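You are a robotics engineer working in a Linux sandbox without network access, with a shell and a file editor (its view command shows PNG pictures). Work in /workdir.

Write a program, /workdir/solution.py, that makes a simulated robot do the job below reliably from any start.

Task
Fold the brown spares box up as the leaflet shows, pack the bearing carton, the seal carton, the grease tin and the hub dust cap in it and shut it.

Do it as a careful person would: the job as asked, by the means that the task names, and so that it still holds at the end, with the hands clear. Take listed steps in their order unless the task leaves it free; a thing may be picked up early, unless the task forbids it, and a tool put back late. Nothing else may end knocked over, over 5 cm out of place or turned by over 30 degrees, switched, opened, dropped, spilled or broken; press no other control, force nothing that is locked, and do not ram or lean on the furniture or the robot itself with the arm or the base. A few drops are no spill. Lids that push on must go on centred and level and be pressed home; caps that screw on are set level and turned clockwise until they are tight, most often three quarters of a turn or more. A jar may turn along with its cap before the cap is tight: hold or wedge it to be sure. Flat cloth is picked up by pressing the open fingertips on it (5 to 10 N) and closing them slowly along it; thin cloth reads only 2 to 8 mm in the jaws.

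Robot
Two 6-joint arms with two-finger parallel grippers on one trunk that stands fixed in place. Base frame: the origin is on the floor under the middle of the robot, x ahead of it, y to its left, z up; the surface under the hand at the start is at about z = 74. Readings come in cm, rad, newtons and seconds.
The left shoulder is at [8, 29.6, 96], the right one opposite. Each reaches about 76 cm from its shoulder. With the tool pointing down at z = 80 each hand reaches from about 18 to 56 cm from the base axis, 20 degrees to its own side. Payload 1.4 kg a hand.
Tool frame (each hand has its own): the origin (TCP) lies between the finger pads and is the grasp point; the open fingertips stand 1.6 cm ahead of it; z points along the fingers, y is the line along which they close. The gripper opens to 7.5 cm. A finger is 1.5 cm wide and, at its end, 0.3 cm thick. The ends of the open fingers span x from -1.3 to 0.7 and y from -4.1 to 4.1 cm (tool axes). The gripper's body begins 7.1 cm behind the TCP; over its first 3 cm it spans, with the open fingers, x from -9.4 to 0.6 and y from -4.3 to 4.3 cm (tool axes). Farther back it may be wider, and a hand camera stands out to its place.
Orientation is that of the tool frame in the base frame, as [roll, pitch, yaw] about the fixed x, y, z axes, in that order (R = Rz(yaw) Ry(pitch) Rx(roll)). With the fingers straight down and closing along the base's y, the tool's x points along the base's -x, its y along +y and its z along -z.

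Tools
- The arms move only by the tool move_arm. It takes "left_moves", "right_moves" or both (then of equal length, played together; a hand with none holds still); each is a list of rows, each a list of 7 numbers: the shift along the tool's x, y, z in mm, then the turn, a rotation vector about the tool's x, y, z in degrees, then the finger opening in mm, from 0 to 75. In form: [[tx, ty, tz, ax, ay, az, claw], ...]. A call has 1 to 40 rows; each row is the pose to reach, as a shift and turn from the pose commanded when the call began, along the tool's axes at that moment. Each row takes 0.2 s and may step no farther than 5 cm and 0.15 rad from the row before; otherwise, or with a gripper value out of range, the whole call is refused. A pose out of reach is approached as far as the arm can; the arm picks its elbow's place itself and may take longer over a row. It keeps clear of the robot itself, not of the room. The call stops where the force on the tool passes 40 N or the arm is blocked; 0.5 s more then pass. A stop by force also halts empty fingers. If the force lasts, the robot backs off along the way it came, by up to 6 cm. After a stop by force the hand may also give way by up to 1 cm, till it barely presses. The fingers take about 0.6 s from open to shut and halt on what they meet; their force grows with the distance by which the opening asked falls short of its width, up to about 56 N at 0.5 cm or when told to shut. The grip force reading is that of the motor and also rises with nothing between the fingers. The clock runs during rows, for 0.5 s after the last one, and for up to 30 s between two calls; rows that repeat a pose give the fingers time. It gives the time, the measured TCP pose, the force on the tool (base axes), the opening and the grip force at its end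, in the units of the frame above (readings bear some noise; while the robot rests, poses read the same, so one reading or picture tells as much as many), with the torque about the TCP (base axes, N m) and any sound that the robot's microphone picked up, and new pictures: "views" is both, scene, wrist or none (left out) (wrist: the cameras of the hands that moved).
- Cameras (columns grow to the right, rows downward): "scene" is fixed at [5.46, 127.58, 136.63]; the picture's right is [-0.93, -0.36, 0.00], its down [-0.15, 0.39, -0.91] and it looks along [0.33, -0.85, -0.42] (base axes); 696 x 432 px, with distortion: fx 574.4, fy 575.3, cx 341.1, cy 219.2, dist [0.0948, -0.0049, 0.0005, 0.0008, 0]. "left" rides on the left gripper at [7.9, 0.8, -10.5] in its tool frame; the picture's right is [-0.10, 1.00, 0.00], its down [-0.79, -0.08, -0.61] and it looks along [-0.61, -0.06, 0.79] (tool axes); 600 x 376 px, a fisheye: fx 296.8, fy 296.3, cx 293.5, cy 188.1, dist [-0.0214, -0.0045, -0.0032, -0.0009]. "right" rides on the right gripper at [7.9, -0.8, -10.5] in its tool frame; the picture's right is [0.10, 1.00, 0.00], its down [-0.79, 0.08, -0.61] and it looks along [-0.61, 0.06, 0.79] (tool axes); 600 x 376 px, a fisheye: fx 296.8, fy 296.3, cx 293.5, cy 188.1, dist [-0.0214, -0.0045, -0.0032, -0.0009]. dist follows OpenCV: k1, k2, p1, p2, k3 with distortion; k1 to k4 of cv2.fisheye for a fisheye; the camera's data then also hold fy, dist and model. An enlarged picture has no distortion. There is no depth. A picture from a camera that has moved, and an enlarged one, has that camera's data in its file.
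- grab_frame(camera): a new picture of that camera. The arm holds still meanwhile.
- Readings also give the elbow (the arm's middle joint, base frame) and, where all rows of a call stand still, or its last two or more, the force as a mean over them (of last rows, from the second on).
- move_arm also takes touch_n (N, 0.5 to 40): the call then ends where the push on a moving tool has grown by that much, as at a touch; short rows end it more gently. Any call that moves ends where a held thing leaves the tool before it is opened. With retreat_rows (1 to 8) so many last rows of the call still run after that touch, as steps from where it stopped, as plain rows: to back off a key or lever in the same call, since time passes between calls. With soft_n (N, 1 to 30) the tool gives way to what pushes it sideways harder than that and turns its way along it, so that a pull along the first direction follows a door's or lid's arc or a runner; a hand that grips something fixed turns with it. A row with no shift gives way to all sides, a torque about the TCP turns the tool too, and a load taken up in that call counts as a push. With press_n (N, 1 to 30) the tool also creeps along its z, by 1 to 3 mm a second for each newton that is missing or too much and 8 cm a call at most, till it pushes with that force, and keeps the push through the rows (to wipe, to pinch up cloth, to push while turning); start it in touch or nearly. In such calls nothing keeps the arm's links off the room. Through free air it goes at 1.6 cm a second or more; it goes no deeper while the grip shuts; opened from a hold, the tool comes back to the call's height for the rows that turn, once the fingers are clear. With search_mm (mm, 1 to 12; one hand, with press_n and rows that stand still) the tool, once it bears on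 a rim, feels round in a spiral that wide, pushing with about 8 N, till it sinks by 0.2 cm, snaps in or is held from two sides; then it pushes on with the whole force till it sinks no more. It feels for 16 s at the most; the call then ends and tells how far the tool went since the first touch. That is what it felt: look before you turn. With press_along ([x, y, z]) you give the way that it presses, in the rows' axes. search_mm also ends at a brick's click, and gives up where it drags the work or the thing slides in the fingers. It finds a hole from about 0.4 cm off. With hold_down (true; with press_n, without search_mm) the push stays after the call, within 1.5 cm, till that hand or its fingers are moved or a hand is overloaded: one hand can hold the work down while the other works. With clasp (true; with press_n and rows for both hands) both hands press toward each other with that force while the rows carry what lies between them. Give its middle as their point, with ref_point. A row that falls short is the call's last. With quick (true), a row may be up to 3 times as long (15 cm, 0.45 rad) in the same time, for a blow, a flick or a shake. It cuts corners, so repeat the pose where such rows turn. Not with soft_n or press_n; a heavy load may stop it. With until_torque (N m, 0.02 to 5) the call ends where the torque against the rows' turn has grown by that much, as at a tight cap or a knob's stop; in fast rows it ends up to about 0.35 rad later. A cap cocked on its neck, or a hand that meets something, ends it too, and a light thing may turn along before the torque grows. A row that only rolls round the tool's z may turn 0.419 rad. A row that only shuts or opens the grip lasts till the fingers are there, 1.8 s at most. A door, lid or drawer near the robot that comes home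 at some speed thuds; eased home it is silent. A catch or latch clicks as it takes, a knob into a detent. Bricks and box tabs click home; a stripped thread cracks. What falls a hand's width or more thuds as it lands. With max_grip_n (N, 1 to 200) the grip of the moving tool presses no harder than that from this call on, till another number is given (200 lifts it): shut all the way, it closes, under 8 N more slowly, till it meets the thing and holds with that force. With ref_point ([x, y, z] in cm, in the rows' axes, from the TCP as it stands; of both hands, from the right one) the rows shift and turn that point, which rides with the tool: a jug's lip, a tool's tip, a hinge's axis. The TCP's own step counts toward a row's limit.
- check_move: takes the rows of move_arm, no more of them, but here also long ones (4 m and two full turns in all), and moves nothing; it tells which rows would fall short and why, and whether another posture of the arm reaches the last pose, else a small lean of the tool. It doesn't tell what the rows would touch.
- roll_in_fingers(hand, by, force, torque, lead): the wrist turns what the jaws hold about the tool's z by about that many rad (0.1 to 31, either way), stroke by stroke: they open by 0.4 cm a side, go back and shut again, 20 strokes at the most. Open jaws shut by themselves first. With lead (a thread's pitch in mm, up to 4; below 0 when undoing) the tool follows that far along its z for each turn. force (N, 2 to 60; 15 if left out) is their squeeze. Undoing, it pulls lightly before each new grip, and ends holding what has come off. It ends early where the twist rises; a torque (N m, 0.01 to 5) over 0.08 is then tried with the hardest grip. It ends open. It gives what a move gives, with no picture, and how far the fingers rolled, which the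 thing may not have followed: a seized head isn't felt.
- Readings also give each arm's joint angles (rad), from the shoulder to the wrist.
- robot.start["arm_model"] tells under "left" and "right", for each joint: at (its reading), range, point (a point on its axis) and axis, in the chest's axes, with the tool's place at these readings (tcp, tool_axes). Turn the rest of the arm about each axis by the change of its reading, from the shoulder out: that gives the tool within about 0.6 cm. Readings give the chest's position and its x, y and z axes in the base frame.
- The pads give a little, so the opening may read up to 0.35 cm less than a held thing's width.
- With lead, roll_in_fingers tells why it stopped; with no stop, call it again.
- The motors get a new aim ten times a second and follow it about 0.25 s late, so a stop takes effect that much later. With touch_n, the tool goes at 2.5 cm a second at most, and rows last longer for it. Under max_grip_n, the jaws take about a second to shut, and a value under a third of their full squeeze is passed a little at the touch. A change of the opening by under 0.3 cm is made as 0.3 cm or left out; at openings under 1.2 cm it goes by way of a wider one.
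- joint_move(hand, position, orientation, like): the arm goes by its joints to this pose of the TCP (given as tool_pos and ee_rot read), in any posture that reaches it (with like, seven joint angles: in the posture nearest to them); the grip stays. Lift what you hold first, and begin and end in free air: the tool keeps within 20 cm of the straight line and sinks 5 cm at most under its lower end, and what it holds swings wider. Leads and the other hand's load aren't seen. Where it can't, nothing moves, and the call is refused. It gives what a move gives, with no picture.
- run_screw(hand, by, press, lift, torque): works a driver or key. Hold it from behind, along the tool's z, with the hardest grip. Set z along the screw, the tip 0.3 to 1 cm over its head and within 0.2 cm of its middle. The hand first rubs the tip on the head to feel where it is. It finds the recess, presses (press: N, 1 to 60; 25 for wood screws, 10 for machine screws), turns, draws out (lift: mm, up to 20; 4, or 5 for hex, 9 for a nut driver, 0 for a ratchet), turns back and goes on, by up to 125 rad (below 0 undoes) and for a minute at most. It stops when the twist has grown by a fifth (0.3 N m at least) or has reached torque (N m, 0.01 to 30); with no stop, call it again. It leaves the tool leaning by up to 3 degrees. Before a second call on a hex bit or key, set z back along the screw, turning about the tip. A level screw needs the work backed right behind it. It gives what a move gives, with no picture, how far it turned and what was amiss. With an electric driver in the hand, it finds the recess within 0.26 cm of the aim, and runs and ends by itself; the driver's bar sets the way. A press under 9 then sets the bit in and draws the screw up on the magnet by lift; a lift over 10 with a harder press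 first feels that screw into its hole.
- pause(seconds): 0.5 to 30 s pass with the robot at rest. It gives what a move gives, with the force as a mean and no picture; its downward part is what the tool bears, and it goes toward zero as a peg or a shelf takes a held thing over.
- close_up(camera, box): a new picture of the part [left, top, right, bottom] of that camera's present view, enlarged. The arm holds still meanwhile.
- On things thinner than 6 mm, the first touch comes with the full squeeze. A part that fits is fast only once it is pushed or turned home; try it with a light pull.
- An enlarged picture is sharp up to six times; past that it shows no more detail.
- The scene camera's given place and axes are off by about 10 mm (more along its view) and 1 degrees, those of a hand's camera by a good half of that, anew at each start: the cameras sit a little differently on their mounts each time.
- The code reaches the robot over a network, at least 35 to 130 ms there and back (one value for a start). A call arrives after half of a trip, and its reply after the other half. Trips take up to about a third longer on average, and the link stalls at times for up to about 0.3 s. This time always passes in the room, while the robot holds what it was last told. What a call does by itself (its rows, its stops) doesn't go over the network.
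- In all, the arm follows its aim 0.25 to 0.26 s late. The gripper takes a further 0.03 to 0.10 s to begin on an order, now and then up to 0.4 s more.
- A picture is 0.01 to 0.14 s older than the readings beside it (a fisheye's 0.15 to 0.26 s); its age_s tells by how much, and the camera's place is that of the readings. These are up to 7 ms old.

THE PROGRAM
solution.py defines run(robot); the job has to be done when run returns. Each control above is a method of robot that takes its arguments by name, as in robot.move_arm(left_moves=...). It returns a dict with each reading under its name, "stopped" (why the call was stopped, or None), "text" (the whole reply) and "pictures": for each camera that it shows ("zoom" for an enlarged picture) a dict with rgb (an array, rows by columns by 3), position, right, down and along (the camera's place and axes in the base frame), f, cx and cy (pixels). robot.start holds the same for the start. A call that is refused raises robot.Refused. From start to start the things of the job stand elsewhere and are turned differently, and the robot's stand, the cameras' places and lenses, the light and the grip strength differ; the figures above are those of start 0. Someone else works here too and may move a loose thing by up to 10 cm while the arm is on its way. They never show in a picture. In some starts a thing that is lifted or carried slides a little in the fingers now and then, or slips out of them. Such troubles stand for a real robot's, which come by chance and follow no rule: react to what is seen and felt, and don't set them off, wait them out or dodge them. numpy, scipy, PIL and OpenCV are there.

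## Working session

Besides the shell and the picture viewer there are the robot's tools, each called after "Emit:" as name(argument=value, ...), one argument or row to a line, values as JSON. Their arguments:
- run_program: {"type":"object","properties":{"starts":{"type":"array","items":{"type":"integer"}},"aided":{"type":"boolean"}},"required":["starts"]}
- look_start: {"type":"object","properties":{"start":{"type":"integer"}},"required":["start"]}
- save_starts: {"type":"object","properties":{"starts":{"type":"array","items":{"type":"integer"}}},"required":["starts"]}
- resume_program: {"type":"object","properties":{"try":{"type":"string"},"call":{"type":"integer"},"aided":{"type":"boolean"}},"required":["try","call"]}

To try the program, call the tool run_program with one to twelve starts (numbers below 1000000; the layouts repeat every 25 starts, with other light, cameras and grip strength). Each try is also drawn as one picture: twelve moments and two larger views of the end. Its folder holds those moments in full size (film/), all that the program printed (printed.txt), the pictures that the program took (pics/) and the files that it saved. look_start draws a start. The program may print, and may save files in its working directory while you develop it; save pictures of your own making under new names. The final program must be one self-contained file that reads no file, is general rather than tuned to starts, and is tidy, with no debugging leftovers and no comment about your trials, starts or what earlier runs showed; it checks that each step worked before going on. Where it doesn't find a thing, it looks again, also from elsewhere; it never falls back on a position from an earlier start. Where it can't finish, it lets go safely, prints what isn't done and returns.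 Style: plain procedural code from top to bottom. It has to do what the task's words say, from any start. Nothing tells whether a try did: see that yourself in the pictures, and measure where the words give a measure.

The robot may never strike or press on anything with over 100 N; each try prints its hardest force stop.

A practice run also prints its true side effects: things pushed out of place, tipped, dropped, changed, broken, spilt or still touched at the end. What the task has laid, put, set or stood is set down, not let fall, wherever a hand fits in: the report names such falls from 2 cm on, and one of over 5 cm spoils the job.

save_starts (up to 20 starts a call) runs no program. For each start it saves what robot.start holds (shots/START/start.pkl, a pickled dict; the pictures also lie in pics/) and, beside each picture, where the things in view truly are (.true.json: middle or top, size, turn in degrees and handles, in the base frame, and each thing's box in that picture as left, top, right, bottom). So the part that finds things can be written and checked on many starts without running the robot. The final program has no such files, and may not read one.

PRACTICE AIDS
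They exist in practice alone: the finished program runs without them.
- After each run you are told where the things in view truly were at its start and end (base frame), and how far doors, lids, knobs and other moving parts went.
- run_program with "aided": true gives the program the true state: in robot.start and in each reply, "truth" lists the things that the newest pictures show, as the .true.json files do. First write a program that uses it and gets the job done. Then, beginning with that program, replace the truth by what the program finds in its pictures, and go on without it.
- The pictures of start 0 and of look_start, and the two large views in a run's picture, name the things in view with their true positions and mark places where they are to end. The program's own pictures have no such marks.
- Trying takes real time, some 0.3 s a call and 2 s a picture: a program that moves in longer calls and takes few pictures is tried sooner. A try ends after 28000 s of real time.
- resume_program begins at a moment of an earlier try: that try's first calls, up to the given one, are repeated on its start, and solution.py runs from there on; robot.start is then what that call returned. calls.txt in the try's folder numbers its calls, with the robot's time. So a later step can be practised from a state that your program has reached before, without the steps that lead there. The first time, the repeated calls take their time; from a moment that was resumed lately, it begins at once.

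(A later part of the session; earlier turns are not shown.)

Emit:
run_program(
  starts=[120520,812345,9020,9045,9070,9010,9006,9004,9013,9001,9017,9022],
)

```text
start 120520: the program ran to its end; ended at 1394 s after 558 calls; force stops 0; side effects: none; picture: runs/087_start120520/film.png
truly, at the start (base frame, cm): brown spares box middle [50.2, 10.2, 74.1], turned -169.0 degrees; bearing carton middle [26.2, 35.9, 75.0], turned -70.0 degrees; brown spares box inside top [50.2, 10.0, 74.3], turned -169.0 degrees; seal carton middle [55.9, 52.3, 74.9], turned -156.0 degrees; grease tin middle [24.4, -17.2, 75.1], turned 16.0 degrees; hub dust cap middle [46.5, -36.7, 75.1], turned -132.0 degrees; brown spares box right front ear middle [36.8, 19.6, 74.1], turned to -0.0 degrees (shut 90.0, open 0.0); brown spares box right back ear middle [41.3, -3.5, 74.1], turned to 0.0 degrees (shut 90.0, open 0.0); brown spares box right lid wing middle [44.5, -14.8, 74.1], turned to 0.0 degrees (shut 90.0, open 0.0); brown spares box wall top middle [47.4, 24.7, 74.1], turned to -0.0 degrees (shut 90.0, open 0.0); brown spares box inner wall middle [46.8, 27.6, 74.1], turned to -0.0 degrees (shut 90.0, open 0.0); brown spares box front wall middle [47.9, 21.8, 74.1], turned to -0.0 degrees (shut 90.0, open 0.0); brown spares box right side middle [39.0, 8.0, 74.1], turned to 0.0 degrees (shut 90.0, open 0.0); brown spares box back wall middle [52.4, -1.4, 74.1], turned to -0.0 degrees (shut 90.0, open 0.0); brown spares box lid middle [54.5, -12.5, 74.1], turned to 0.0 degrees (shut 90.0, open 0.0); brown spares box left front ear middle [59.0, 23.8, 74.1], turned to -0.0 degrees (shut 90.0, open 0.0)
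truly, at the end (base frame, cm): brown spares box middle [40.3, 2.4, 74.1], turned -158.0 degrees; brown spares box inside top [40.4, 2.2, 74.3], turned -158.0 degrees; seal carton middle [35.2, 4.4, 75.2], turned 113.0 degrees; brown spares box wall top middle [36.9, 10.6, 79.5], turned to 87.7 degrees (shut 90.0, open 0.0); brown spares box front wall middle [36.8, 10.9, 76.8], turned to 89.5 degrees (shut 90.0, open 0.0); brown spares box left front ear middle [42.2, 12.7, 76.8], turned to 89.6 degrees (shut 90.0, open 0.0); brown spares box inner wall middle [37.1, 10.2, 76.9], turned to 91.7 degrees (shut 90.0, open 0.0); brown spares box lid flap middle [37.2, 9.8, 77.2], turned to 87.1 degrees (shut 90.0, open 0.0); brown spares box right back ear middle [38.4, -8.0, 76.8], turned to 89.5 degrees (shut 90.0, open 0.0); brown spares box back wall middle [43.8, -6.2, 76.8], turned to 87.6 degrees (shut 90.0, open 0.0); brown spares box lid middle [40.6, 1.7, 79.4], turned to 92.4 degrees (shut 90.0, open 0.0); brown spares box left lid wing middle [47.9, 5.1, 77.4], turned to 92.7 degrees (shut 90.0, open 0.0); brown spares box left side middle [48.3, 5.7, 76.8], turned to 89.9 degrees (shut 90.0, open 0.0); brown spares box right lid wing middle [32.9, -1.1, 77.4], turned to 91.2 degrees (shut 90.0, open 0.0); brown spares box right side middle [32.3, -0.9, 76.8], turned to 89.3 degrees (shut 90.0, open 0.0)
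truly, parts that move: brown spares box right front ear turns from 90 (shut) to 0 (open) degrees: -0 at the start, -34.3 to 152.1 on the way, 89.6 at the end; brown spares box right back ear turns from 90 (shut) to 0 (open) degrees: 0 at the start, -34.7 to 161.3 on the way, 89.5 at the end; brown spares box right lid wing turns from 90 (shut) to 0 (open) degrees: 0 at the start, 0 to 155 on the way, 91.2 at the end; brown spares box wall top turns from 90 (shut) to 0 (open) degrees: -0 at the start, -2.2 to 89.6 on the way, 87.7 at the end; brown spares box inner wall turns from 90 (shut) to 0 (open) degrees: -0 at the start, -0 to 128.7 on the way, 91.7 at the end; brown spares box front wall turns from 90 (shut) to 0 (open) degrees: -0 at the start, -0.3 to 90.6 on the way, 89.5 at the end; brown spares box right side turns from 90 (shut) to 0 (open) degrees: 0 at the start, 0 to 149.9 on the way, 89.3 at the end; brown spares box back wall turns from 90 (shut) to 0 (open) degrees: -0 at the start, -1 to 90.5 on the way, 87.6 at the end
The box is folded, packed and shut.

start 812345: the program ran to its end; ended at 1396 s after 565 calls; force stops 0; side effects: none; picture: runs/087_start812345/film.png
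truly, at the start (base frame, cm): brown spares box middle [50.2, 10.2, 74.1], turned -169.0 degrees; bearing carton middle [26.2, 35.9, 75.0], turned -70.0 degrees; brown spares box inside top [50.2, 10.0, 74.3], turned -169.0 degrees; seal carton middle [55.9, 52.3, 74.9], turned -156.0 degrees; grease tin middle [24.4, -17.2, 75.1], turned 16.0 degrees; hub dust cap middle [46.5, -36.7, 75.1], turned -132.0 degrees; brown spares box right front ear middle [36.8, 19.6, 74.1], turned to -0.0 degrees (shut 90.0, open 0.0); brown spares box right back ear middle [41.3, -3.5, 74.1], turned to 0.0 degrees (shut 90.0, open 0.0); brown spares box right lid wing middle [44.5, -14.8, 74.1], turned to 0.0 degrees (shut 90.0, open 0.0); brown spares box inner wall middle [46.8, 27.6, 74.1], turned to -0.0 degrees (shut 90.0, open 0.0); brown spares box wall top middle [47.4, 24.7, 74.1], turned to -0.0 degrees (shut 90.0, open 0.0); brown spares box right side middle [39.0, 8.0, 74.1], turned to 0.0 degrees (shut 90.0, open 0.0); brown spares box front wall middle [47.9, 21.8, 74.1], turned to -0.0 degrees (shut 90.0, open 0.0); brown spares box back wall middle [52.4, -1.4, 74.1], turned to -0.0 degrees (shut 90.0, open 0.0); brown spares box lid middle [54.5, -12.5, 74.1], turned to 0.0 degrees (shut 90.0, open 0.0); brown spares box lid flap middle [56.6, -23.2, 74.1], turned to 0.0 degrees (shut 90.0, open 0.0)
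truly, at the end (base frame, cm): brown spares box middle [40.0, 1.7, 74.1], turned -157.0 degrees; brown spares box inside top [40.1, 1.6, 74.3], turned -157.0 degrees; seal carton middle [35.0, 4.0, 75.2], turned 112.0 degrees; brown spares box wall top middle [36.6, 9.9, 79.5], turned to 84.4 degrees (shut 90.0, open 0.0); brown spares box front wall middle [36.5, 10.2, 76.8], turned to 89.5 degrees (shut 90.0, open 0.0); brown spares box left front ear middle [41.9, 12.1, 76.8], turned to 89.6 degrees (shut 90.0, open 0.0); brown spares box inner wall middle [36.8, 9.6, 76.9], turned to 95.1 degrees (shut 90.0, open 0.0); brown spares box lid flap middle [37.0, 9.1, 77.3], turned to 87.2 degrees (shut 90.0, open 0.0); brown spares box right back ear middle [38.1, -8.7, 76.8], turned to 89.6 degrees (shut 90.0, open 0.0); brown spares box back wall middle [43.6, -6.8, 76.8], turned to 87.6 degrees (shut 90.0, open 0.0); brown spares box right lid wing middle [32.7, -1.7, 77.4], turned to 91.9 degrees (shut 90.0, open 0.0); brown spares box lid middle [40.3, 1.1, 79.5], turned to 92.2 degrees (shut 90.0, open 0.0); brown spares box right side middle [32.0, -1.6, 76.8], turned to 89.3 degrees (shut 90.0, open 0.0); brown spares box left lid wing middle [47.7, 4.5, 77.4], turned to 92.4 degrees (shut 90.0, open 0.0); brown spares box left side middle [48.0, 5.0, 76.8], turned to 89.7 degrees (shut 90.0, open 0.0)
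truly, parts that move: brown spares box right front ear turns from 90 (shut) to 0 (open) degrees: -0 at the start, -35 to 152 on the way, 89.6 at the end; brown spares box right back ear turns from 90 (shut) to 0 (open) degrees: 0 at the start, -35.5 to 161.2 on the way, 89.6 at the end; brown spares box right lid wing turns from 90 (shut) to 0 (open) degrees: 0 at the start, 0 to 156.6 on the way, 91.9 at the end; brown spares box inner wall turns from 90 (shut) to 0 (open) degrees: -0 at the start, -0 to 129.3 on the way, 95.1 at the end; brown spares box wall top turns from 90 (shut) to 0 (open) degrees: -0 at the start, -1.9 to 86.1 on the way, 84.4 at the end; brown spares box right side turns from 90 (shut) to 0 (open) degrees: 0 at the start, 0 to 150 on the way, 89.3 at the end; brown spares box front wall turns from 90 (shut) to 0 (open) degrees: -0 at the start, -0.5 to 90.6 on the way, 89.5 at the end; brown spares box back wall turns from 90 (shut) to 0 (open) degrees: -0 at the start, -1.3 to 90.5 on the way, 87.6 at the end
Trying the far lid wing again: a move was cut short: out of reach.
The box is folded, packed and shut.

start 9020: the program ran to its end; ended at 1431 s after 569 calls; force stops 1, the hardest at 40 N; side effects: none; picture: runs/087_start9020/film.png
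truly, at the start (base frame, cm): brown spares box middle [50.2, 10.2, 74.1], turned -169.0 degrees; bearing carton middle [26.2, 35.9, 75.0], turned -70.0 degrees; brown spares box inside top [50.2, 10.0, 74.3], turned -169.0 degrees; seal carton middle [55.9, 52.3, 74.9], turned -156.0 degrees; grease tin middle [24.4, -17.2, 75.1], turned 16.0 degrees; hub dust cap middle [46.5, -36.7, 75.1], turned -132.0 degrees; brown spares box right back ear middle [41.3, -3.5, 74.1], turned to 0.0 degrees (shut 90.0, open 0.0); brown spares box right side middle [39.0, 8.0, 74.1], turned to 0.0 degrees (shut 90.0, open 0.0); brown spares box right lid wing middle [44.5, -14.8, 74.1], turned to 0.0 degrees (shut 90.0, open 0.0); brown spares box right front ear middle [36.8, 19.6, 74.1], turned to -0.0 degrees (shut 90.0, open 0.0); brown spares box back wall middle [52.4, -1.4, 74.1], turned to -0.0 degrees (shut 90.0, open 0.0); brown spares box inner wall middle [46.8, 27.6, 74.1], turned to -0.0 degrees (shut 90.0, open 0.0); brown spares box wall top middle [47.4, 24.7, 74.1], turned to -0.0 degrees (shut 90.0, open 0.0); brown spares box front wall middle [47.9, 21.8, 74.1], turned to -0.0 degrees (shut 90.0, open 0.0); brown spares box lid middle [54.5, -12.5, 74.1], turned to 0.0 degrees (shut 90.0, open 0.0); brown spares box left front ear middle [59.0, 23.8, 74.1], turned to -0.0 degrees (shut 90.0, open 0.0)
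truly, at the end (base frame, cm): brown spares box middle [39.8, 1.9, 74.1], turned -158.0 degrees; brown spares box inside top [39.9, 1.7, 74.3], turned -158.0 degrees; seal carton middle [34.7, 4.0, 75.2], turned 112.0 degrees; brown spares box wall top middle [36.5, 10.1, 79.5], turned to 86.5 degrees (shut 90.0, open 0.0); brown spares box front wall middle [36.4, 10.4, 76.8], turned to 89.5 degrees (shut 90.0, open 0.0); brown spares box left front ear middle [41.8, 12.2, 76.8], turned to 89.6 degrees (shut 90.0, open 0.0); brown spares box inner wall middle [36.6, 9.8, 76.9], turned to 92.7 degrees (shut 90.0, open 0.0); brown spares box lid flap middle [36.8, 9.3, 77.3], turned to 87.6 degrees (shut 90.0, open 0.0); brown spares box right back ear middle [37.8, -8.5, 76.8], turned to 89.5 degrees (shut 90.0, open 0.0); brown spares box back wall middle [43.3, -6.7, 76.8], turned to 87.7 degrees (shut 90.0, open 0.0); brown spares box lid middle [40.1, 1.2, 79.5], turned to 92.1 degrees (shut 90.0, open 0.0); brown spares box right lid wing middle [32.4, -1.5, 77.4], turned to 91.0 degrees (shut 90.0, open 0.0); brown spares box right side middle [31.8, -1.4, 76.8], turned to 89.2 degrees (shut 90.0, open 0.0); brown spares box left lid wing middle [47.5, 4.6, 77.4], turned to 92.4 degrees (shut 90.0, open 0.0); brown spares box left side middle [47.9, 5.1, 76.8], turned to 89.3 degrees (shut 90.0, open 0.0)
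truly, parts that move: brown spares box right back ear turns from 90 (shut) to 0 (open) degrees: 0 at the start, -34.8 to 160.9 on the way, 89.5 at the end; brown spares box right side turns from 90 (shut) to 0 (open) degrees: 0 at the start, 0 to 149.9 on the way, 89.2 at the end; brown spares box right lid wing turns from 90 (shut) to 0 (open) degrees: 0 at the start, 0 to 155.8 on the way, 91 at the end; brown spares box right front ear turns from 90 (shut) to 0 (open) degrees: -0 at the start, -34.4 to 152.3 on the way, 89.6 at the end; brown spares box back wall turns from 90 (shut) to 0 (open) degrees: -0 at the start, -1.6 to 90.5 on the way, 87.7 at the end; brown spares box inner wall turns from 90 (shut) to 0 (open) degrees: -0 at the start, -0.1 to 130 on the way, 92.7 at the end; brown spares box wall top turns from 90 (shut) to 0 (open) degrees: -0 at the start, -2.2 to 89.1 on the way, 86.5 at the end; brown spares box front wall turns from 90 (shut) to 0 (open) degrees: -0 at the start, -0.3 to 90.6 on the way, 89.5 at the end
Trying the far side wall again: a move was cut short: stopped in row 6 (right hand): the force on the tool passed its limit at 40 N (the readings are from after the stop); the commanded pose is now the measured one.
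The box is folded, packed and shut.

start 9045: the program ran to its end; ended at 1410 s after 552 calls; force stops 0; side effects: none; picture: runs/087_start9045/film.png
truly, at the start (base frame, cm): brown spares box middle [50.2, 10.2, 74.1], turned -169.0 degrees; bearing carton middle [26.2, 35.9, 75.0], turned -70.0 degrees; brown spares box inside top [50.2, 10.0, 74.3], turned -169.0 degrees; seal carton middle [55.9, 52.3, 74.9], turned -156.0 degrees; grease tin middle [24.4, -17.2, 75.1], turned 16.0 degrees; hub dust cap middle [46.5, -36.7, 75.1], turned -132.0 degrees; brown spares box right front ear middle [36.8, 19.6, 74.1], turned to -0.0 degrees (shut 90.0, open 0.0); brown spares box right back ear middle [41.3, -3.5, 74.1], turned to 0.0 degrees (shut 90.0, open 0.0); brown spares box right side middle [39.0, 8.0, 74.1], turned to 0.0 degrees (shut 90.0, open 0.0); brown spares box inner wall middle [46.8, 27.6, 74.1], turned to -0.0 degrees (shut 90.0, open 0.0); brown spares box right lid wing middle [44.5, -14.8, 74.1], turned to 0.0 degrees (shut 90.0, open 0.0); brown spares box wall top middle [47.4, 24.7, 74.1], turned to -0.0 degrees (shut 90.0, open 0.0); brown spares box front wall middle [47.9, 21.8, 74.1], turned to -0.0 degrees (shut 90.0, open 0.0); brown spares box back wall middle [52.4, -1.4, 74.1], turned to -0.0 degrees (shut 90.0, open 0.0); brown spares box lid middle [54.5, -12.5, 74.1], turned to 0.0 degrees (shut 90.0, open 0.0); brown spares box left front ear middle [59.0, 23.8, 74.1], turned to -0.0 degrees (shut 90.0, open 0.0)
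truly, at the end (base frame, cm): brown spares box middle [40.4, 1.7, 74.1], turned -157.0 degrees; brown spares box inside top [40.5, 1.6, 74.3], turned -157.0 degrees; seal carton middle [35.2, 4.1, 75.2], turned 114.0 degrees; brown spares box wall top middle [37.0, 9.9, 79.5], turned to 87.4 degrees (shut 90.0, open 0.0); brown spares box front wall middle [36.9, 10.2, 76.8], turned to 89.5 degrees (shut 90.0, open 0.0); brown spares box left front ear middle [42.3, 12.1, 76.8], turned to 89.6 degrees (shut 90.0, open 0.0); brown spares box inner wall middle [37.2, 9.6, 76.9], turned to 91.8 degrees (shut 90.0, open 0.0); brown spares box lid flap middle [37.3, 9.2, 77.2], turned to 87.8 degrees (shut 90.0, open 0.0); brown spares box right back ear middle [38.5, -8.6, 76.8], turned to 90.1 degrees (shut 90.0, open 0.0); brown spares box back wall middle [44.0, -6.8, 76.8], turned to 88.0 degrees (shut 90.0, open 0.0); brown spares box right lid wing middle [33.0, -1.7, 77.4], turned to 91.4 degrees (shut 90.0, open 0.0); brown spares box lid middle [40.7, 1.1, 79.4], turned to 92.0 degrees (shut 90.0, open 0.0); brown spares box right side middle [32.4, -1.6, 76.8], turned to 89.3 degrees (shut 90.0, open 0.0); brown spares box left lid wing middle [48.0, 4.5, 77.4], turned to 93.5 degrees (shut 90.0, open 0.0); brown spares box left side middle [48.4, 5.1, 76.8], turned to 89.3 degrees (shut 90.0, open 0.0)
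truly, parts that move: brown spares box right front ear turns from 90 (shut) to 0 (open) degrees: -0 at the start, -34.9 to 152 on the way, 89.6 at the end; brown spares box right back ear turns from 90 (shut) to 0 (open) degrees: 0 at the start, -35.4 to 161.8 on the way, 90.1 at the end; brown spares box right side turns from 90 (shut) to 0 (open) degrees: 0 at the start, 0 to 150 on the way, 89.3 at the end; brown spares box inner wall turns from 90 (shut) to 0 (open) degrees: -0 at the start, -0.1 to 129.1 on the way, 91.8 at the end; brown spares box right lid wing turns from 90 (shut) to 0 (open) degrees: 0 at the start, 0 to 155.5 on the way, 91.4 at the end; brown spares box wall top turns from 90 (shut) to 0 (open) degrees: -0 at the start, -1.6 to 89.5 on the way, 87.4 at the end; brown spares box front wall turns from 90 (shut) to 0 (open) degrees: -0 at the start, -0.2 to 90.6 on the way, 89.5 at the end; brown spares box back wall turns from 90 (shut) to 0 (open) degrees: -0 at the start, -1.9 to 90.5 on the way, 88 at the end
The box is folded, packed and shut.

start 9070: the program ran to its end; ended at 1360 s after 541 calls; force stops 0; side effects: none; picture: runs/087_start9070/film.png
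truly, at the start (base frame, cm): brown spares box middle [50.2, 10.1, 74.1], turned -169.0 degrees; bearing carton middle [26.2, 35.9, 75.0], turned -70.0 degrees; brown spares box inside top [50.2, 10.0, 74.3], turned -169.0 degrees; seal carton middle [55.9, 52.3, 74.9], turned -156.0 degrees; grease tin middle [24.4, -17.2, 75.1], turned 16.0 degrees; hub dust cap middle [46.5, -36.7, 75.1], turned -132.0 degrees; brown spares box right front ear middle [36.8, 19.5, 74.1], turned to -0.0 degrees (shut 90.0, open 0.0); brown spares box right side middle [39.1, 8.0, 74.1], turned to 0.0 degrees (shut 90.0, open 0.0); brown spares box wall top middle [47.4, 24.7, 74.1], turned to -0.0 degrees (shut 90.0, open 0.0); brown spares box front wall middle [47.9, 21.8, 74.1], turned to -0.0 degrees (shut 90.0, open 0.0); brown spares box inner wall middle [46.8, 27.6, 74.1], turned to -0.0 degrees (shut 90.0, open 0.0); brown spares box right back ear middle [41.3, -3.5, 74.1], turned to 0.0 degrees (shut 90.0, open 0.0); brown spares box right lid wing middle [44.5, -14.9, 74.1], turned to 0.0 degrees (shut 90.0, open 0.0); brown spares box left front ear middle [59.0, 23.8, 74.1], turned to -0.0 degrees (shut 90.0, open 0.0); brown spares box back wall middle [52.4, -1.5, 74.1], turned to -0.0 degrees (shut 90.0, open 0.0); brown spares box left side middle [61.3, 12.3, 74.1], turned to 0.0 degrees (shut 90.0, open 0.0)
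truly, at the end (base frame, cm): brown spares box middle [40.2, 1.3, 74.1], turned -157.0 degrees; brown spares box inside top [40.3, 1.2, 74.3], turned -157.0 degrees; seal carton middle [35.0, 3.9, 75.2], turned 113.0 degrees; brown spares box wall top middle [36.7, 9.5, 79.5], turned to 88.2 degrees (shut 90.0, open 0.0); brown spares box front wall middle [36.6, 9.8, 76.8], turned to 89.5 degrees (shut 90.0, open 0.0); brown spares box left front ear middle [42.0, 11.7, 76.8], turned to 89.6 degrees (shut 90.0, open 0.0); brown spares box inner wall middle [36.9, 9.1, 76.9], turned to 91.3 degrees (shut 90.0, open 0.0); brown spares box lid flap middle [37.1, 8.7, 77.2], turned to 87.0 degrees (shut 90.0, open 0.0); brown spares box right back ear middle [38.4, -9.1, 76.8], turned to 89.5 degrees (shut 90.0, open 0.0); brown spares box back wall middle [43.9, -7.2, 76.8], turned to 87.6 degrees (shut 90.0, open 0.0); brown spares box right lid wing middle [32.9, -2.2, 77.4], turned to 90.7 degrees (shut 90.0, open 0.0); brown spares box right side middle [32.2, -2.1, 76.8], turned to 89.3 degrees (shut 90.0, open 0.0); brown spares box lid middle [40.5, 0.7, 79.4], turned to 92.4 degrees (shut 90.0, open 0.0); brown spares box left lid wing middle [47.9, 4.2, 77.4], turned to 90.8 degrees (shut 90.0, open 0.0); brown spares box left side middle [48.2, 4.8, 76.8], turned to 89.7 degrees (shut 90.0, open 0.0)
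truly, parts that move: brown spares box right front ear turns from 90 (shut) to 0 (open) degrees: -0 at the start, -28 to 152.3 on the way, 89.6 at the end; brown spares box right side turns from 90 (shut) to 0 (open) degrees: 0 at the start, 0 to 148.4 on the way, 89.3 at the end; brown spares box wall top turns from 90 (shut) to 0 (open) degrees: -0 at the start, -2.1 to 90.1 on the way, 88.2 at the end; brown spares box front wall turns from 90 (shut) to 0 (open) degrees: -0 at the start, -0.3 to 90.6 on the way, 89.5 at the end; brown spares box inner wall turns from 90 (shut) to 0 (open) degrees: -0 at the start, -0 to 130.3 on the way, 91.3 at the end; brown spares box right back ear turns from 90 (shut) to 0 (open) degrees: 0 at the start, -28.4 to 161.3 on the way, 89.5 at the end; brown spares box right lid wing turns from 90 (shut) to 0 (open) degrees: 0 at the start, 0 to 154.6 on the way, 90.7 at the end; brown spares box left front ear turns from 90 (shut) to 0 (open) degrees: -0 at the start, -42.5 to 151.7 on the way, 89.6 at the end
The box is folded, packed and shut.

start 9010: the program ran to its end; ended at 1347 s after 552 calls; force stops 0; side effects: none; picture: runs/087_start9010/film.png
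truly, at the start (base frame, cm): brown spares box middle [42.0, 8.6, 74.1], turned 19.0 degrees; bearing carton middle [31.8, 48.5, 75.0], turned 52.0 degrees; brown spares box inside top [41.9, 8.7, 74.3], turned 19.0 degrees; seal carton middle [52.9, 36.5, 74.9], turned 179.0 degrees; grease tin middle [66.2, -22.8, 75.1], turned 162.0 degrees; hub dust cap middle [46.9, -35.6, 75.1], turned -52.0 degrees; brown spares box left front ear middle [35.1, -6.2, 74.1], turned to -0.0 degrees (shut 90.0, open 0.0); brown spares box left side middle [31.3, 4.9, 74.1], turned to 0.0 degrees (shut 90.0, open 0.0); brown spares box wall top middle [46.8, -5.5, 74.1], turned to -0.0 degrees (shut 90.0, open 0.0); brown spares box inner wall middle [47.7, -8.3, 74.1], turned to -0.0 degrees (shut 90.0, open 0.0); brown spares box front wall middle [45.8, -2.6, 74.1], turned to -0.0 degrees (shut 90.0, open 0.0); brown spares box left back ear middle [27.5, 16.1, 74.1], turned to 0.0 degrees (shut 90.0, open 0.0); brown spares box left lid wing middle [24.7, 27.5, 74.1], turned to 0.0 degrees (shut 90.0, open 0.0); brown spares box back wall middle [38.2, 19.8, 74.1], turned to -0.0 degrees (shut 90.0, open 0.0); brown spares box lid middle [34.6, 30.5, 74.1], turned to 0.0 degrees (shut 90.0, open 0.0); brown spares box right back ear middle [48.9, 23.3, 74.1], turned to 0.0 degrees (shut 90.0, open 0.0)
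truly, at the end (base frame, cm): brown spares box middle [39.9, -2.1, 74.1], turned -21.0 degrees; seal carton middle [37.5, 2.5, 75.2], turned 159.0 degrees; brown spares box wall top middle [36.7, -10.4, 79.5], turned to 88.9 degrees (shut 90.0, open 0.0); brown spares box front wall middle [36.6, -10.7, 76.8], turned to 89.5 degrees (shut 90.0, open 0.0); brown spares box inner wall middle [36.9, -10.0, 76.8], turned to 90.6 degrees (shut 90.0, open 0.0); brown spares box lid flap middle [37.0, -9.6, 77.2], turned to 87.0 degrees (shut 90.0, open 0.0); brown spares box left back ear middle [37.7, 8.2, 76.8], turned to 89.7 degrees (shut 90.0, open 0.0); brown spares box back wall middle [43.2, 6.6, 76.8], turned to 87.6 degrees (shut 90.0, open 0.0); brown spares box lid middle [40.2, -1.4, 79.4], turned to 92.5 degrees (shut 90.0, open 0.0); brown spares box left lid wing middle [32.4, 1.2, 77.4], turned to 90.0 degrees (shut 90.0, open 0.0); brown spares box left side middle [31.8, 1.0, 76.8], turned to 89.6 degrees (shut 90.0, open 0.0); brown spares box right lid wing middle [47.6, -4.7, 77.4], turned to 92.2 degrees (shut 90.0, open 0.0); brown spares box right side middle [48.0, -5.2, 76.8], turned to 89.7 degrees (shut 90.0, open 0.0)
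truly, parts that move: brown spares box left front ear turns from 90 (shut) to 0 (open) degrees: -0 at the start, -33.5 to 152.5 on the way, 89.6 at the end; brown spares box left side turns from 90 (shut) to 0 (open) degrees: 0 at the start, 0 to 149.7 on the way, 89.6 at the end; brown spares box wall top turns from 90 (shut) to 0 (open) degrees: -0 at the start, -2 to 91 on the way, 88.9 at the end; brown spares box inner wall turns from 90 (shut) to 0 (open) degrees: -0 at the start, -0 to 131.2 on the way, 90.6 at the end; brown spares box front wall turns from 90 (shut) to 0 (open) degrees: -0 at the start, -0.3 to 90.6 on the way, 89.5 at the end; brown spares box left back ear turns from 90 (shut) to 0 (open) degrees: 0 at the start, -33.9 to 161.5 on the way, 89.7 at the end; brown spares box left lid wing turns from 90 (shut) to 0 (open) degrees: 0 at the start, 0 to 152.9 on the way, 90 at the end; brown spares box back wall turns from 90 (shut) to 0 (open) degrees: -0 at the start, -1.3 to 90.6 on the way, 87.6 at the end
Trying the back wall again: the panel is out of reach.
The box is folded, packed and shut.

start 9006: the program ran to its end; ended at 1572 s after 666 calls; force stops 1, the hardest at 40 N; side effects: none; picture: runs/087_start9006/film.png
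truly, at the start (base frame, cm): brown spares box middle [47.0, -9.5, 74.1], turned 6.0 degrees; bearing carton middle [27.1, 23.2, 75.0], turned 175.0 degrees; brown spares box inside top [47.0, -9.3, 74.3], turned 6.0 degrees; seal carton middle [71.0, 26.6, 74.9], turned -118.0 degrees; grease tin middle [44.8, -43.1, 75.1], turned -4.0 degrees; hub dust cap middle [30.3, -32.7, 75.1], turned -163.0 degrees; brown spares box left front ear middle [37.0, -22.3, 74.1], turned to -0.0 degrees (shut 90.0, open 0.0); brown spares box left lid wing middle [34.5, 12.8, 74.1], turned to 0.0 degrees (shut 90.0, open 0.0); brown spares box left back ear middle [34.6, 1.1, 74.1], turned to 0.0 degrees (shut 90.0, open 0.0); brown spares box front wall middle [48.2, -21.3, 74.1], turned to -0.0 degrees (shut 90.0, open 0.0); brown spares box wall top middle [48.5, -24.2, 74.1], turned to -0.0 degrees (shut 90.0, open 0.0); brown spares box left side middle [35.8, -10.6, 74.1], turned to 0.0 degrees (shut 90.0, open 0.0); brown spares box inner wall middle [48.8, -27.2, 74.1], turned to -0.0 degrees (shut 90.0, open 0.0); brown spares box lid middle [44.7, 13.5, 74.1], turned to 0.0 degrees (shut 90.0, open 0.0); brown spares box back wall middle [45.9, 2.3, 74.1], turned to -0.0 degrees (shut 90.0, open 0.0); brown spares box lid flap middle [43.7, 24.3, 74.1], turned to 0.0 degrees (shut 90.0, open 0.0)
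truly, at the end (base frame, cm): brown spares box middle [38.7, -2.5, 74.1], turned -24.0 degrees; brown spares box wall top middle [35.2, -10.6, 79.5], turned to 88.2 degrees (shut 90.0, open 0.0); brown spares box front wall middle [35.0, -10.9, 76.8], turned to 89.5 degrees (shut 90.0, open 0.0); brown spares box inner wall middle [35.3, -10.2, 76.9], turned to 91.2 degrees (shut 90.0, open 0.0); brown spares box lid flap middle [35.5, -9.8, 77.3], turned to 87.3 degrees (shut 90.0, open 0.0); brown spares box left back ear middle [37.1, 7.9, 76.8], turned to 89.7 degrees (shut 90.0, open 0.0); brown spares box back wall middle [42.5, 6.0, 76.8], turned to 87.7 degrees (shut 90.0, open 0.0); brown spares box left lid wing middle [31.5, 1.1, 77.4], turned to 91.6 degrees (shut 90.0, open 0.0); brown spares box left side middle [30.8, 1.0, 76.8], turned to 89.3 degrees (shut 90.0, open 0.0); brown spares box lid middle [39.0, -1.8, 79.5], turned to 92.2 degrees (shut 90.0, open 0.0); brown spares box right lid wing middle [46.3, -5.5, 77.4], turned to 91.9 degrees (shut 90.0, open 0.0); brown spares box right side middle [46.7, -6.0, 76.8], turned to 89.3 degrees (shut 90.0, open 0.0)
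truly, parts that move: brown spares box left front ear turns from 90 (shut) to 0 (open) degrees: -0 at the start, -31.3 to 152.5 on the way, 89.6 at the end; brown spares box left lid wing turns from 90 (shut) to 0 (open) degrees: 0 at the start, 0 to 155.7 on the way, 91.6 at the end; brown spares box left back ear turns from 90 (shut) to 0 (open) degrees: 0 at the start, -31.7 to 161 on the way, 89.7 at the end; brown spares box front wall turns from 90 (shut) to 0 (open) degrees: -0 at the start, -0.6 to 90.6 on the way, 89.5 at the end; brown spares box wall top turns from 90 (shut) to 0 (open) degrees: -0 at the start, -2.3 to 89.7 on the way, 88.2 at the end; brown spares box left side turns from 90 (shut) to 0 (open) degrees: 0 at the start, 0 to 149.1 on the way, 89.3 at the end; brown spares box inner wall turns from 90 (shut) to 0 (open) degrees: -0 at the start, -0 to 128 on the way, 91.2 at the end; brown spares box lid turns from 90 (shut) to 0 (open) degrees: 0 at the start, -0.4 to 92.2 on the way, 92.2 at the end
Trying the hub dust cap again: the hub dust cap could not be gripped.
Trying the bearing carton again: the bearing carton slipped out of the fingers.
Trying the far side wall again: a move was cut short: stopped in row 6 (left hand): the force on the tool passed its limit at 40 N (the readings are from after the stop); the commanded pose is now the measured one.
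The box is folded, packed and shut.

start 9004: the program ran to its end; ended at 1272 s after 516 calls; force stops 0; side effects: none; picture: runs/087_start9004/film.png
truly, at the start (base frame, cm): brown spares box middle [51.7, -13.9, 74.1], turned 41.0 degrees; bearing carton middle [54.9, 41.8, 75.0], turned -15.0 degrees; brown spares box inside top [51.6, -13.8, 74.3], turned 41.0 degrees; seal carton middle [42.3, 23.2, 74.9], turned -16.0 degrees; grease tin middle [51.6, -50.5, 75.1], turned 145.0 degrees; hub dust cap middle [34.0, -32.0, 75.1], turned -75.0 degrees; brown spares box lid flap middle [29.3, 11.6, 74.1], turned to 0.0 degrees (shut 90.0, open 0.0); brown spares box left lid wing middle [28.5, -3.1, 74.1], turned to 0.0 degrees (shut 90.0, open 0.0); brown spares box lid middle [36.5, 3.5, 74.1], turned to 0.0 degrees (shut 90.0, open 0.0); brown spares box left back ear middle [35.5, -12.5, 74.1], turned to 0.0 degrees (shut 90.0, open 0.0); brown spares box right lid wing middle [43.9, 10.5, 74.1], turned to 0.0 degrees (shut 90.0, open 0.0); brown spares box left side middle [43.2, -21.4, 74.1], turned to 0.0 degrees (shut 90.0, open 0.0); brown spares box back wall middle [43.9, -5.0, 74.1], turned to -0.0 degrees (shut 90.0, open 0.0); brown spares box right back ear middle [52.4, 2.4, 74.1], turned to 0.0 degrees (shut 90.0, open 0.0); brown spares box left front ear middle [51.0, -30.2, 74.1], turned to -0.0 degrees (shut 90.0, open 0.0); brown spares box front wall middle [59.5, -22.8, 74.1], turned to -0.0 degrees (shut 90.0, open 0.0)
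truly, at the end (base frame, cm): brown spares box middle [39.1, -2.1, 74.1], turned -23.0 degrees; brown spares box wall top middle [35.6, -10.3, 79.5], turned to 88.7 degrees (shut 90.0, open 0.0); brown spares box front wall middle [35.5, -10.6, 76.8], turned to 89.5 degrees (shut 90.0, open 0.0); brown spares box right front ear middle [40.8, -12.5, 76.8], turned to 89.6 degrees (shut 90.0, open 0.0); brown spares box inner wall middle [35.7, -9.9, 76.9], turned to 90.9 degrees (shut 90.0, open 0.0); brown spares box lid flap middle [35.9, -9.5, 77.3], turned to 87.1 degrees (shut 90.0, open 0.0); brown spares box left back ear middle [37.3, 8.3, 76.8], turned to 89.5 degrees (shut 90.0, open 0.0); brown spares box back wall middle [42.7, 6.4, 76.8], turned to 87.6 degrees (shut 90.0, open 0.0); brown spares box left lid wing middle [31.7, 1.4, 77.4], turned to 91.5 degrees (shut 90.0, open 0.0); brown spares box lid middle [39.4, -1.5, 79.5], turned to 92.3 degrees (shut 90.0, open 0.0); brown spares box left side middle [31.1, 1.3, 76.8], turned to 89.3 degrees (shut 90.0, open 0.0); brown spares box right lid wing middle [46.7, -5.0, 77.4], turned to 92.1 degrees (shut 90.0, open 0.0); brown spares box right side middle [47.0, -5.6, 76.8], turned to 90.1 degrees (shut 90.0, open 0.0)
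truly, parts that move: brown spares box lid flap turns from 90 (shut) to 0 (open) degrees: 0 at the start, -15.1 to 106.4 on the way, 87.1 at the end; brown spares box left lid wing turns from 90 (shut) to 0 (open) degrees: 0 at the start, 0 to 155.6 on the way, 91.5 at the end; brown spares box lid turns from 90 (shut) to 0 (open) degrees: 0 at the start, -0.3 to 92.3 on the way, 92.3 at the end; brown spares box left back ear turns from 90 (shut) to 0 (open) degrees: 0 at the start, -35.7 to 161.2 on the way, 89.5 at the end; brown spares box right lid wing turns from 90 (shut) to 0 (open) degrees: 0 at the start, -0.1 to 156.6 on the way, 92.1 at the end; brown spares box left side turns from 90 (shut) to 0 (open) degrees: 0 at the start, 0 to 150.1 on the way, 89.3 at the end; brown spares box back wall turns from 90 (shut) to 0 (open) degrees: -0 at the start, -1.4 to 90.5 on the way, 87.6 at the end; brown spares box right back ear turns from 90 (shut) to 0 (open) degrees: 0 at the start, -40 to 159.1 on the way, 89.5 at the end
The box is folded, packed and shut.

start 9013: the program ran to its end; ended at 1363 s after 557 calls; force stops 0; side effects: none; picture: runs/087_start9013/film.png
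truly, at the start (base frame, cm): brown spares box middle [37.8, -10.6, 74.1], turned -32.0 degrees; bearing carton middle [35.9, 19.7, 75.0], turned -155.0 degrees; brown spares box inside top [37.9, -10.5, 74.3], turned -32.0 degrees; seal carton middle [36.1, 29.4, 74.9], turned 132.0 degrees; grease tin middle [64.6, -38.7, 75.1], turned 145.0 degrees; hub dust cap middle [61.4, -56.7, 75.1], turned 11.0 degrees; brown spares box left back ear middle [34.4, 5.3, 74.1], turned to 0.0 degrees (shut 90.0, open 0.0); brown spares box inner wall middle [28.4, -25.7, 74.1], turned to -0.0 degrees (shut 90.0, open 0.0); brown spares box wall top middle [29.9, -23.2, 74.1], turned to -0.0 degrees (shut 90.0, open 0.0); brown spares box right front ear middle [41.2, -26.6, 74.1], turned to -0.0 degrees (shut 90.0, open 0.0); brown spares box front wall middle [31.5, -20.7, 74.1], turned to -0.0 degrees (shut 90.0, open 0.0); brown spares box left lid wing middle [41.4, 14.7, 74.1], turned to 0.0 degrees (shut 90.0, open 0.0); brown spares box left side middle [28.2, -4.7, 74.1], turned to 0.0 degrees (shut 90.0, open 0.0); brown spares box back wall middle [44.0, -0.6, 74.1], turned to -0.0 degrees (shut 90.0, open 0.0); brown spares box lid middle [50.0, 9.0, 74.1], turned to 0.0 degrees (shut 90.0, open 0.0); brown spares box left front ear middle [22.0, -14.7, 74.1], turned to -0.0 degrees (shut 90.0, open 0.0)
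truly, at the end (base frame, cm): brown spares box middle [38.3, -2.8, 74.1], turned -24.0 degrees; brown spares box inside top [38.4, -2.6, 74.3], turned -24.0 degrees; brown spares box wall top middle [34.7, -10.8, 79.5], turned to 88.2 degrees (shut 90.0, open 0.0); brown spares box front wall middle [34.6, -11.2, 76.8], turned to 89.5 degrees (shut 90.0, open 0.0); brown spares box inner wall middle [34.9, -10.5, 76.9], turned to 91.1 degrees (shut 90.0, open 0.0); brown spares box lid flap middle [35.1, -10.1, 77.2], turned to 87.4 degrees (shut 90.0, open 0.0); brown spares box left back ear middle [36.6, 7.7, 76.8], turned to 89.6 degrees (shut 90.0, open 0.0); brown spares box back wall middle [42.1, 5.7, 76.8], turned to 87.6 degrees (shut 90.0, open 0.0); brown spares box lid middle [38.6, -2.1, 79.4], turned to 92.3 degrees (shut 90.0, open 0.0); brown spares box left lid wing middle [31.0, 0.9, 77.4], turned to 91.3 degrees (shut 90.0, open 0.0); brown spares box left side middle [30.4, 0.8, 76.8], turned to 89.3 degrees (shut 90.0, open 0.0); brown spares box right lid wing middle [45.9, -5.7, 77.4], turned to 91.8 degrees (shut 90.0, open 0.0); brown spares box right side middle [46.2, -6.3, 76.8], turned to 89.9 degrees (shut 90.0, open 0.0)
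truly, parts that move: brown spares box left back ear turns from 90 (shut) to 0 (open) degrees: 0 at the start, -34.5 to 161.7 on the way, 89.6 at the end; brown spares box inner wall turns from 90 (shut) to 0 (open) degrees: -0 at the start, -0.1 to 130.7 on the way, 91.1 at the end; brown spares box wall top turns from 90 (shut) to 0 (open) degrees: -0 at the start, -2.3 to 89.7 on the way, 88.2 at the end; brown spares box right front ear turns from 90 (shut) to 0 (open) degrees: -0 at the start, -43.5 to 151.6 on the way, 89.6 at the end; brown spares box front wall turns from 90 (shut) to 0 (open) degrees: -0 at the start, -0.3 to 90.6 on the way, 89.5 at the end; brown spares box left lid wing turns from 90 (shut) to 0 (open) degrees: 0 at the start, 0 to 155.4 on the way, 91.3 at the end; brown spares box left side turns from 90 (shut) to 0 (open) degrees: 0 at the start, 0 to 149.7 on the way, 89.3 at the end; brown spares box back wall turns from 90 (shut) to 0 (open) degrees: -0 at the start, -0.7 to 90.5 on the way, 87.6 at the end
The box is folded, packed and shut.

start 9001: the program ran to its end; ended at 1405 s after 582 calls; force stops 0; side effects: none; picture: runs/087_start9001/film.png
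truly, at the start (base frame, cm): brown spares box middle [42.2, -10.9, 74.1], turned 27.0 degrees; bearing carton middle [32.6, 29.4, 75.0], turned 118.0 degrees; brown spares box inside top [42.1, -10.7, 74.3], turned 27.0 degrees; seal carton middle [55.0, 20.8, 74.9], turned -18.0 degrees; grease tin middle [31.3, -33.2, 75.1], turned 98.0 degrees; hub dust cap middle [66.8, -37.1, 75.1], turned -113.0 degrees; brown spares box left lid wing middle [22.5, 5.5, 74.1], turned to 0.0 degrees (shut 90.0, open 0.0); brown spares box lid middle [31.9, 9.8, 74.1], turned to 0.0 degrees (shut 90.0, open 0.0); brown spares box left back ear middle [26.8, -5.4, 74.1], turned to 0.0 degrees (shut 90.0, open 0.0); brown spares box back wall middle [36.9, -0.3, 74.1], turned to -0.0 degrees (shut 90.0, open 0.0); brown spares box left side middle [32.1, -15.9, 74.1], turned to 0.0 degrees (shut 90.0, open 0.0); brown spares box lid flap middle [27.0, 19.5, 74.1], turned to 0.0 degrees (shut 90.0, open 0.0); brown spares box right lid wing middle [40.9, 14.7, 74.1], turned to 0.0 degrees (shut 90.0, open 0.0); brown spares box left front ear middle [37.3, -26.4, 74.1], turned to -0.0 degrees (shut 90.0, open 0.0); brown spares box right back ear middle [47.1, 4.7, 74.1], turned to 0.0 degrees (shut 90.0, open 0.0); brown spares box front wall middle [47.5, -21.4, 74.1], turned to -0.0 degrees (shut 90.0, open 0.0)
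truly, at the end (base frame, cm): brown spares box middle [38.7, -1.5, 74.1], turned -23.0 degrees; brown spares box inside top [38.8, -1.3, 74.3], turned -23.0 degrees; brown spares box wall top middle [35.3, -9.6, 79.5], turned to 89.0 degrees (shut 90.0, open 0.0); brown spares box front wall middle [35.2, -9.9, 76.8], turned to 89.5 degrees (shut 90.0, open 0.0); brown spares box inner wall middle [35.4, -9.3, 76.8], turned to 90.2 degrees (shut 90.0, open 0.0); brown spares box lid flap middle [35.6, -8.9, 77.0], turned to 86.7 degrees (shut 90.0, open 0.0); brown spares box left back ear middle [36.9, 8.9, 76.8], turned to 89.6 degrees (shut 90.0, open 0.0); brown spares box back wall middle [42.4, 7.0, 76.8], turned to 87.7 degrees (shut 90.0, open 0.0); brown spares box left lid wing middle [31.4, 2.1, 77.2], turned to 90.3 degrees (shut 90.0, open 0.0); brown spares box lid middle [39.0, -0.8, 79.3], turned to 93.1 degrees (shut 90.0, open 0.0); brown spares box left side middle [30.8, 1.9, 76.8], turned to 89.4 degrees (shut 90.0, open 0.0); brown spares box right side middle [46.7, -4.9, 76.8], turned to 90.1 degrees (shut 90.0, open 0.0); brown spares box right lid wing middle [46.4, -4.3, 77.3], turned to 91.7 degrees (shut 90.0, open 0.0)
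truly, parts that move: brown spares box left lid wing turns from 90 (shut) to 0 (open) degrees: 0 at the start, 0 to 154.5 on the way, 90.3 at the end; brown spares box lid turns from 90 (shut) to 0 (open) degrees: 0 at the start, -0.2 to 93.1 on the way, 93.1 at the end; brown spares box left back ear turns from 90 (shut) to 0 (open) degrees: 0 at the start, -38.7 to 161.9 on the way, 89.6 at the end; brown spares box back wall turns from 90 (shut) to 0 (open) degrees: -0 at the start, -1.1 to 90.6 on the way, 87.7 at the end; brown spares box left side turns from 90 (shut) to 0 (open) degrees: 0 at the start, 0 to 150.7 on the way, 89.4 at the end; brown spares box lid flap turns from 90 (shut) to 0 (open) degrees: 0 at the start, -15.5 to 112 on the way, 86.7 at the end; brown spares box right lid wing turns from 90 (shut) to 0 (open) degrees: 0 at the start, 0 to 156.6 on the way, 91.7 at the end; brown spares box left front ear turns from 90 (shut) to 0 (open) degrees: -0 at the start, -38.3 to 152.1 on the way, 89.6 at the end
Trying the hub dust cap again: the hub dust cap slipped out of the fingers.
The box is folded, packed and shut.

start 9017: the program ran to its end; ended at 1340 s after 543 calls; force stops 0; side effects: none; picture: runs/087_start9017/film.png
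truly, at the start (base frame, cm): brown spares box middle [49.0, -5.7, 74.1], turned -155.0 degrees; bearing carton middle [62.9, 34.0, 75.0], turned -2.0 degrees; brown spares box inside top [49.0, -5.9, 74.3], turned -155.0 degrees; seal carton middle [39.3, 36.5, 74.9], turned 61.0 degrees; grease tin middle [44.5, -50.9, 75.1], turned 127.0 degrees; hub dust cap middle [37.9, -27.6, 75.1], turned 129.0 degrees; brown spares box right side middle [38.7, -10.4, 74.1], turned to 0.0 degrees (shut 90.0, open 0.0); brown spares box inner wall middle [41.6, 10.5, 74.1], turned to -0.0 degrees (shut 90.0, open 0.0); brown spares box right front ear middle [33.8, 0.3, 74.1], turned to -0.0 degrees (shut 90.0, open 0.0); brown spares box wall top middle [42.8, 7.8, 74.1], turned to -0.0 degrees (shut 90.0, open 0.0); brown spares box front wall middle [44.1, 5.1, 74.1], turned to -0.0 degrees (shut 90.0, open 0.0); brown spares box right back ear middle [43.6, -21.1, 74.1], turned to 0.0 degrees (shut 90.0, open 0.0); brown spares box left front ear middle [54.4, 9.7, 74.1], turned to -0.0 degrees (shut 90.0, open 0.0); brown spares box back wall middle [53.9, -16.5, 74.1], turned to -0.0 degrees (shut 90.0, open 0.0); brown spares box right lid wing middle [49.4, -31.3, 74.1], turned to 0.0 degrees (shut 90.0, open 0.0); brown spares box left side middle [59.3, -1.0, 74.1], turned to 0.0 degrees (shut 90.0, open 0.0)
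truly, at the end (base frame, cm): brown spares box middle [38.7, 1.6, 74.1], turned -157.0 degrees; bearing carton middle [39.9, 6.9, 75.3], turned -67.0 degrees; brown spares box inside top [38.8, 1.5, 74.3], turned -157.0 degrees; brown spares box wall top middle [35.2, 9.8, 79.5], turned to 88.0 degrees (shut 90.0, open 0.0); brown spares box left front ear middle [40.5, 12.0, 76.8], turned to 89.6 degrees (shut 90.0, open 0.0); brown spares box front wall middle [35.1, 10.1, 76.8], turned to 89.5 degrees (shut 90.0, open 0.0); brown spares box inner wall middle [35.4, 9.4, 76.9], turned to 91.2 degrees (shut 90.0, open 0.0); brown spares box lid flap middle [35.5, 9.0, 77.3], turned to 87.8 degrees (shut 90.0, open 0.0); brown spares box right back ear middle [36.9, -8.7, 76.8], turned to 90.3 degrees (shut 90.0, open 0.0); brown spares box back wall middle [42.4, -6.9, 76.8], turned to 88.0 degrees (shut 90.0, open 0.0); brown spares box lid middle [39.0, 1.0, 79.5], turned to 92.0 degrees (shut 90.0, open 0.0); brown spares box right lid wing middle [31.4, -1.9, 77.4], turned to 91.8 degrees (shut 90.0, open 0.0); brown spares box right side middle [30.7, -1.8, 76.8], turned to 89.3 degrees (shut 90.0, open 0.0); brown spares box left lid wing middle [46.3, 4.5, 77.4], turned to 91.8 degrees (shut 90.0, open 0.0); brown spares box left side middle [46.7, 5.0, 76.8], turned to 89.3 degrees (shut 90.0, open 0.0)
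truly, parts that move: brown spares box right side turns from 90 (shut) to 0 (open) degrees: 0 at the start, 0 to 150.9 on the way, 89.3 at the end; brown spares box inner wall turns from 90 (shut) to 0 (open) degrees: -0 at the start, -0.1 to 129 on the way, 91.2 at the end; brown spares box right front ear turns from 90 (shut) to 0 (open) degrees: -0 at the start, -38.5 to 152.5 on the way, 89.6 at the end; brown spares box wall top turns from 90 (shut) to 0 (open) degrees: -0 at the start, -2.3 to 89.7 on the way, 88 at the end; brown spares box front wall turns from 90 (shut) to 0 (open) degrees: -0 at the start, -0.2 to 90.6 on the way, 89.5 at the end; brown spares box right back ear turns from 90 (shut) to 0 (open) degrees: 0 at the start, -38.9 to 161.7 on the way, 90.3 at the end; brown spares box left front ear turns from 90 (shut) to 0 (open) degrees: -0 at the start, -42.9 to 151.4 on the way, 89.6 at the end; brown spares box back wall turns from 90 (shut) to 0 (open) degrees: -0 at the start, -1.4 to 90.5 on the way, 88 at the end
The box is folded, packed and shut.

start 9022: the program ran to its end; ended at 1419 s after 563 calls; force stops 0; side effects: none; picture: runs/087_start9022/film.png
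truly, at the start (base frame, cm): brown spares box middle [41.0, -0.3, 74.1], turned -143.0 degrees; bearing carton middle [69.1, 28.5, 75.0], turned -96.0 degrees; brown spares box inside top [41.1, -0.4, 74.3], turned -143.0 degrees; seal carton middle [59.9, 40.7, 74.9], turned -153.0 degrees; grease tin middle [64.7, -42.8, 75.1], turned 173.0 degrees; hub dust cap middle [39.7, -35.1, 75.1], turned -38.0 degrees; brown spares box right side middle [32.0, -7.2, 74.1], turned to 0.0 degrees (shut 90.0, open 0.0); brown spares box right back ear middle [39.2, -16.5, 74.1], turned to 0.0 degrees (shut 90.0, open 0.0); brown spares box right front ear middle [24.9, 2.2, 74.1], turned to -0.0 degrees (shut 90.0, open 0.0); brown spares box right lid wing middle [47.1, -25.2, 74.1], turned to 0.0 degrees (shut 90.0, open 0.0); brown spares box back wall middle [48.2, -9.7, 74.1], turned to -0.0 degrees (shut 90.0, open 0.0); brown spares box lid middle [55.1, -18.6, 74.1], turned to 0.0 degrees (shut 90.0, open 0.0); brown spares box front wall middle [33.8, 9.1, 74.1], turned to -0.0 degrees (shut 90.0, open 0.0); brown spares box wall top middle [32.0, 11.5, 74.1], turned to -0.0 degrees (shut 90.0, open 0.0); brown spares box inner wall middle [30.2, 13.8, 74.1], turned to -0.0 degrees (shut 90.0, open 0.0); brown spares box left side middle [50.0, 6.6, 74.1], turned to 0.0 degrees (shut 90.0, open 0.0)
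truly, at the end (base frame, cm): brown spares box middle [39.5, 2.2, 74.1], turned -158.0 degrees; brown spares box inside top [39.6, 2.0, 74.3], turned -158.0 degrees; brown spares box wall top middle [36.2, 10.4, 79.5], turned to 88.1 degrees (shut 90.0, open 0.0); brown spares box front wall middle [36.1, 10.7, 76.8], turned to 89.5 degrees (shut 90.0, open 0.0); brown spares box left front ear middle [41.5, 12.5, 76.8], turned to 89.6 degrees (shut 90.0, open 0.0); brown spares box inner wall middle [36.4, 10.1, 76.9], turned to 91.6 degrees (shut 90.0, open 0.0); brown spares box lid flap middle [36.5, 9.7, 77.3], turned to 86.9 degrees (shut 90.0, open 0.0); brown spares box right back ear middle [37.5, -8.1, 76.8], turned to 89.6 degrees (shut 90.0, open 0.0); brown spares box back wall middle [43.0, -6.4, 76.8], turned to 87.6 degrees (shut 90.0, open 0.0); brown spares box right lid wing middle [32.1, -1.2, 77.4], turned to 91.1 degrees (shut 90.0, open 0.0); brown spares box lid middle [39.8, 1.5, 79.5], turned to 92.3 degrees (shut 90.0, open 0.0); brown spares box right side middle [31.5, -1.1, 76.8], turned to 89.3 degrees (shut 90.0, open 0.0); brown spares box left lid wing middle [47.2, 4.9, 77.4], turned to 92.5 degrees (shut 90.0, open 0.0); brown spares box left side middle [47.6, 5.5, 76.8], turned to 90.0 degrees (shut 90.0, open 0.0)
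truly, parts that move: brown spares box right side turns from 90 (shut) to 0 (open) degrees: 0 at the start, 0 to 149.3 on the way, 89.3 at the end; brown spares box right back ear turns from 90 (shut) to 0 (open) degrees: 0 at the start, -32.5 to 161.2 on the way, 89.6 at the end; brown spares box right front ear turns from 90 (shut) to 0 (open) degrees: -0 at the start, -32.1 to 152.2 on the way, 89.6 at the end; brown spares box right lid wing turns from 90 (shut) to 0 (open) degrees: 0 at the start, 0 to 154.8 on the way, 91.1 at the end; brown spares box back wall turns from 90 (shut) to 0 (open) degrees: -0 at the start, -1.2 to 90.6 on the way, 87.6 at the end; brown spares box lid turns from 90 (shut) to 0 (open) degrees: 0 at the start, -0.3 to 92.3 on the way, 92.3 at the end; brown spares box front wall turns from 90 (shut) to 0 (open) degrees: -0 at the start, -0.3 to 90.6 on the way, 89.5 at the end; brown spares box wall top turns from 90 (shut) to 0 (open) degrees: -0 at the start, -2 to 90.1 on the way, 88.1 at the end
The box is folded, packed and shut.
```

```bash
cd /workdir && python3 dev/montage.py 087 -4 && cat dev/montage.py
```

```text
# the last wrist pictures of the open box and of the shut box, per run
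import sys,glob,os,cv2,numpy as np
tiles=[]
for run in sorted(glob.glob(f'/workdir/runs/{sys.argv[1]}_start*')):
    pics=sorted(glob.glob(run+'/pics/*_left.png')+glob.glob(run+'/pics/*_right.png'))
    row=[]
    for f in (pics[int(sys.argv[2])],pics[-1]):
        im=cv2.imread(f)[0:270,120:480]; im=cv2.rotate(im,cv2.ROTATE_180)
        cv2.putText(im,os.path.basename(run)[9:]+' '+os.path.basename(f)[:-4],(4,16),0,0.55,(0,255,255),2); row.append(im)
    tiles.append(np.hstack(row))
tiles+=[0*tiles[0]]*(-len(tiles)%2)
cv2.imwrite('/tmp/montage.png',np.vstack([np.hstack(tiles[i:i+2]) for i in range(0,len(tiles),2)]))
```

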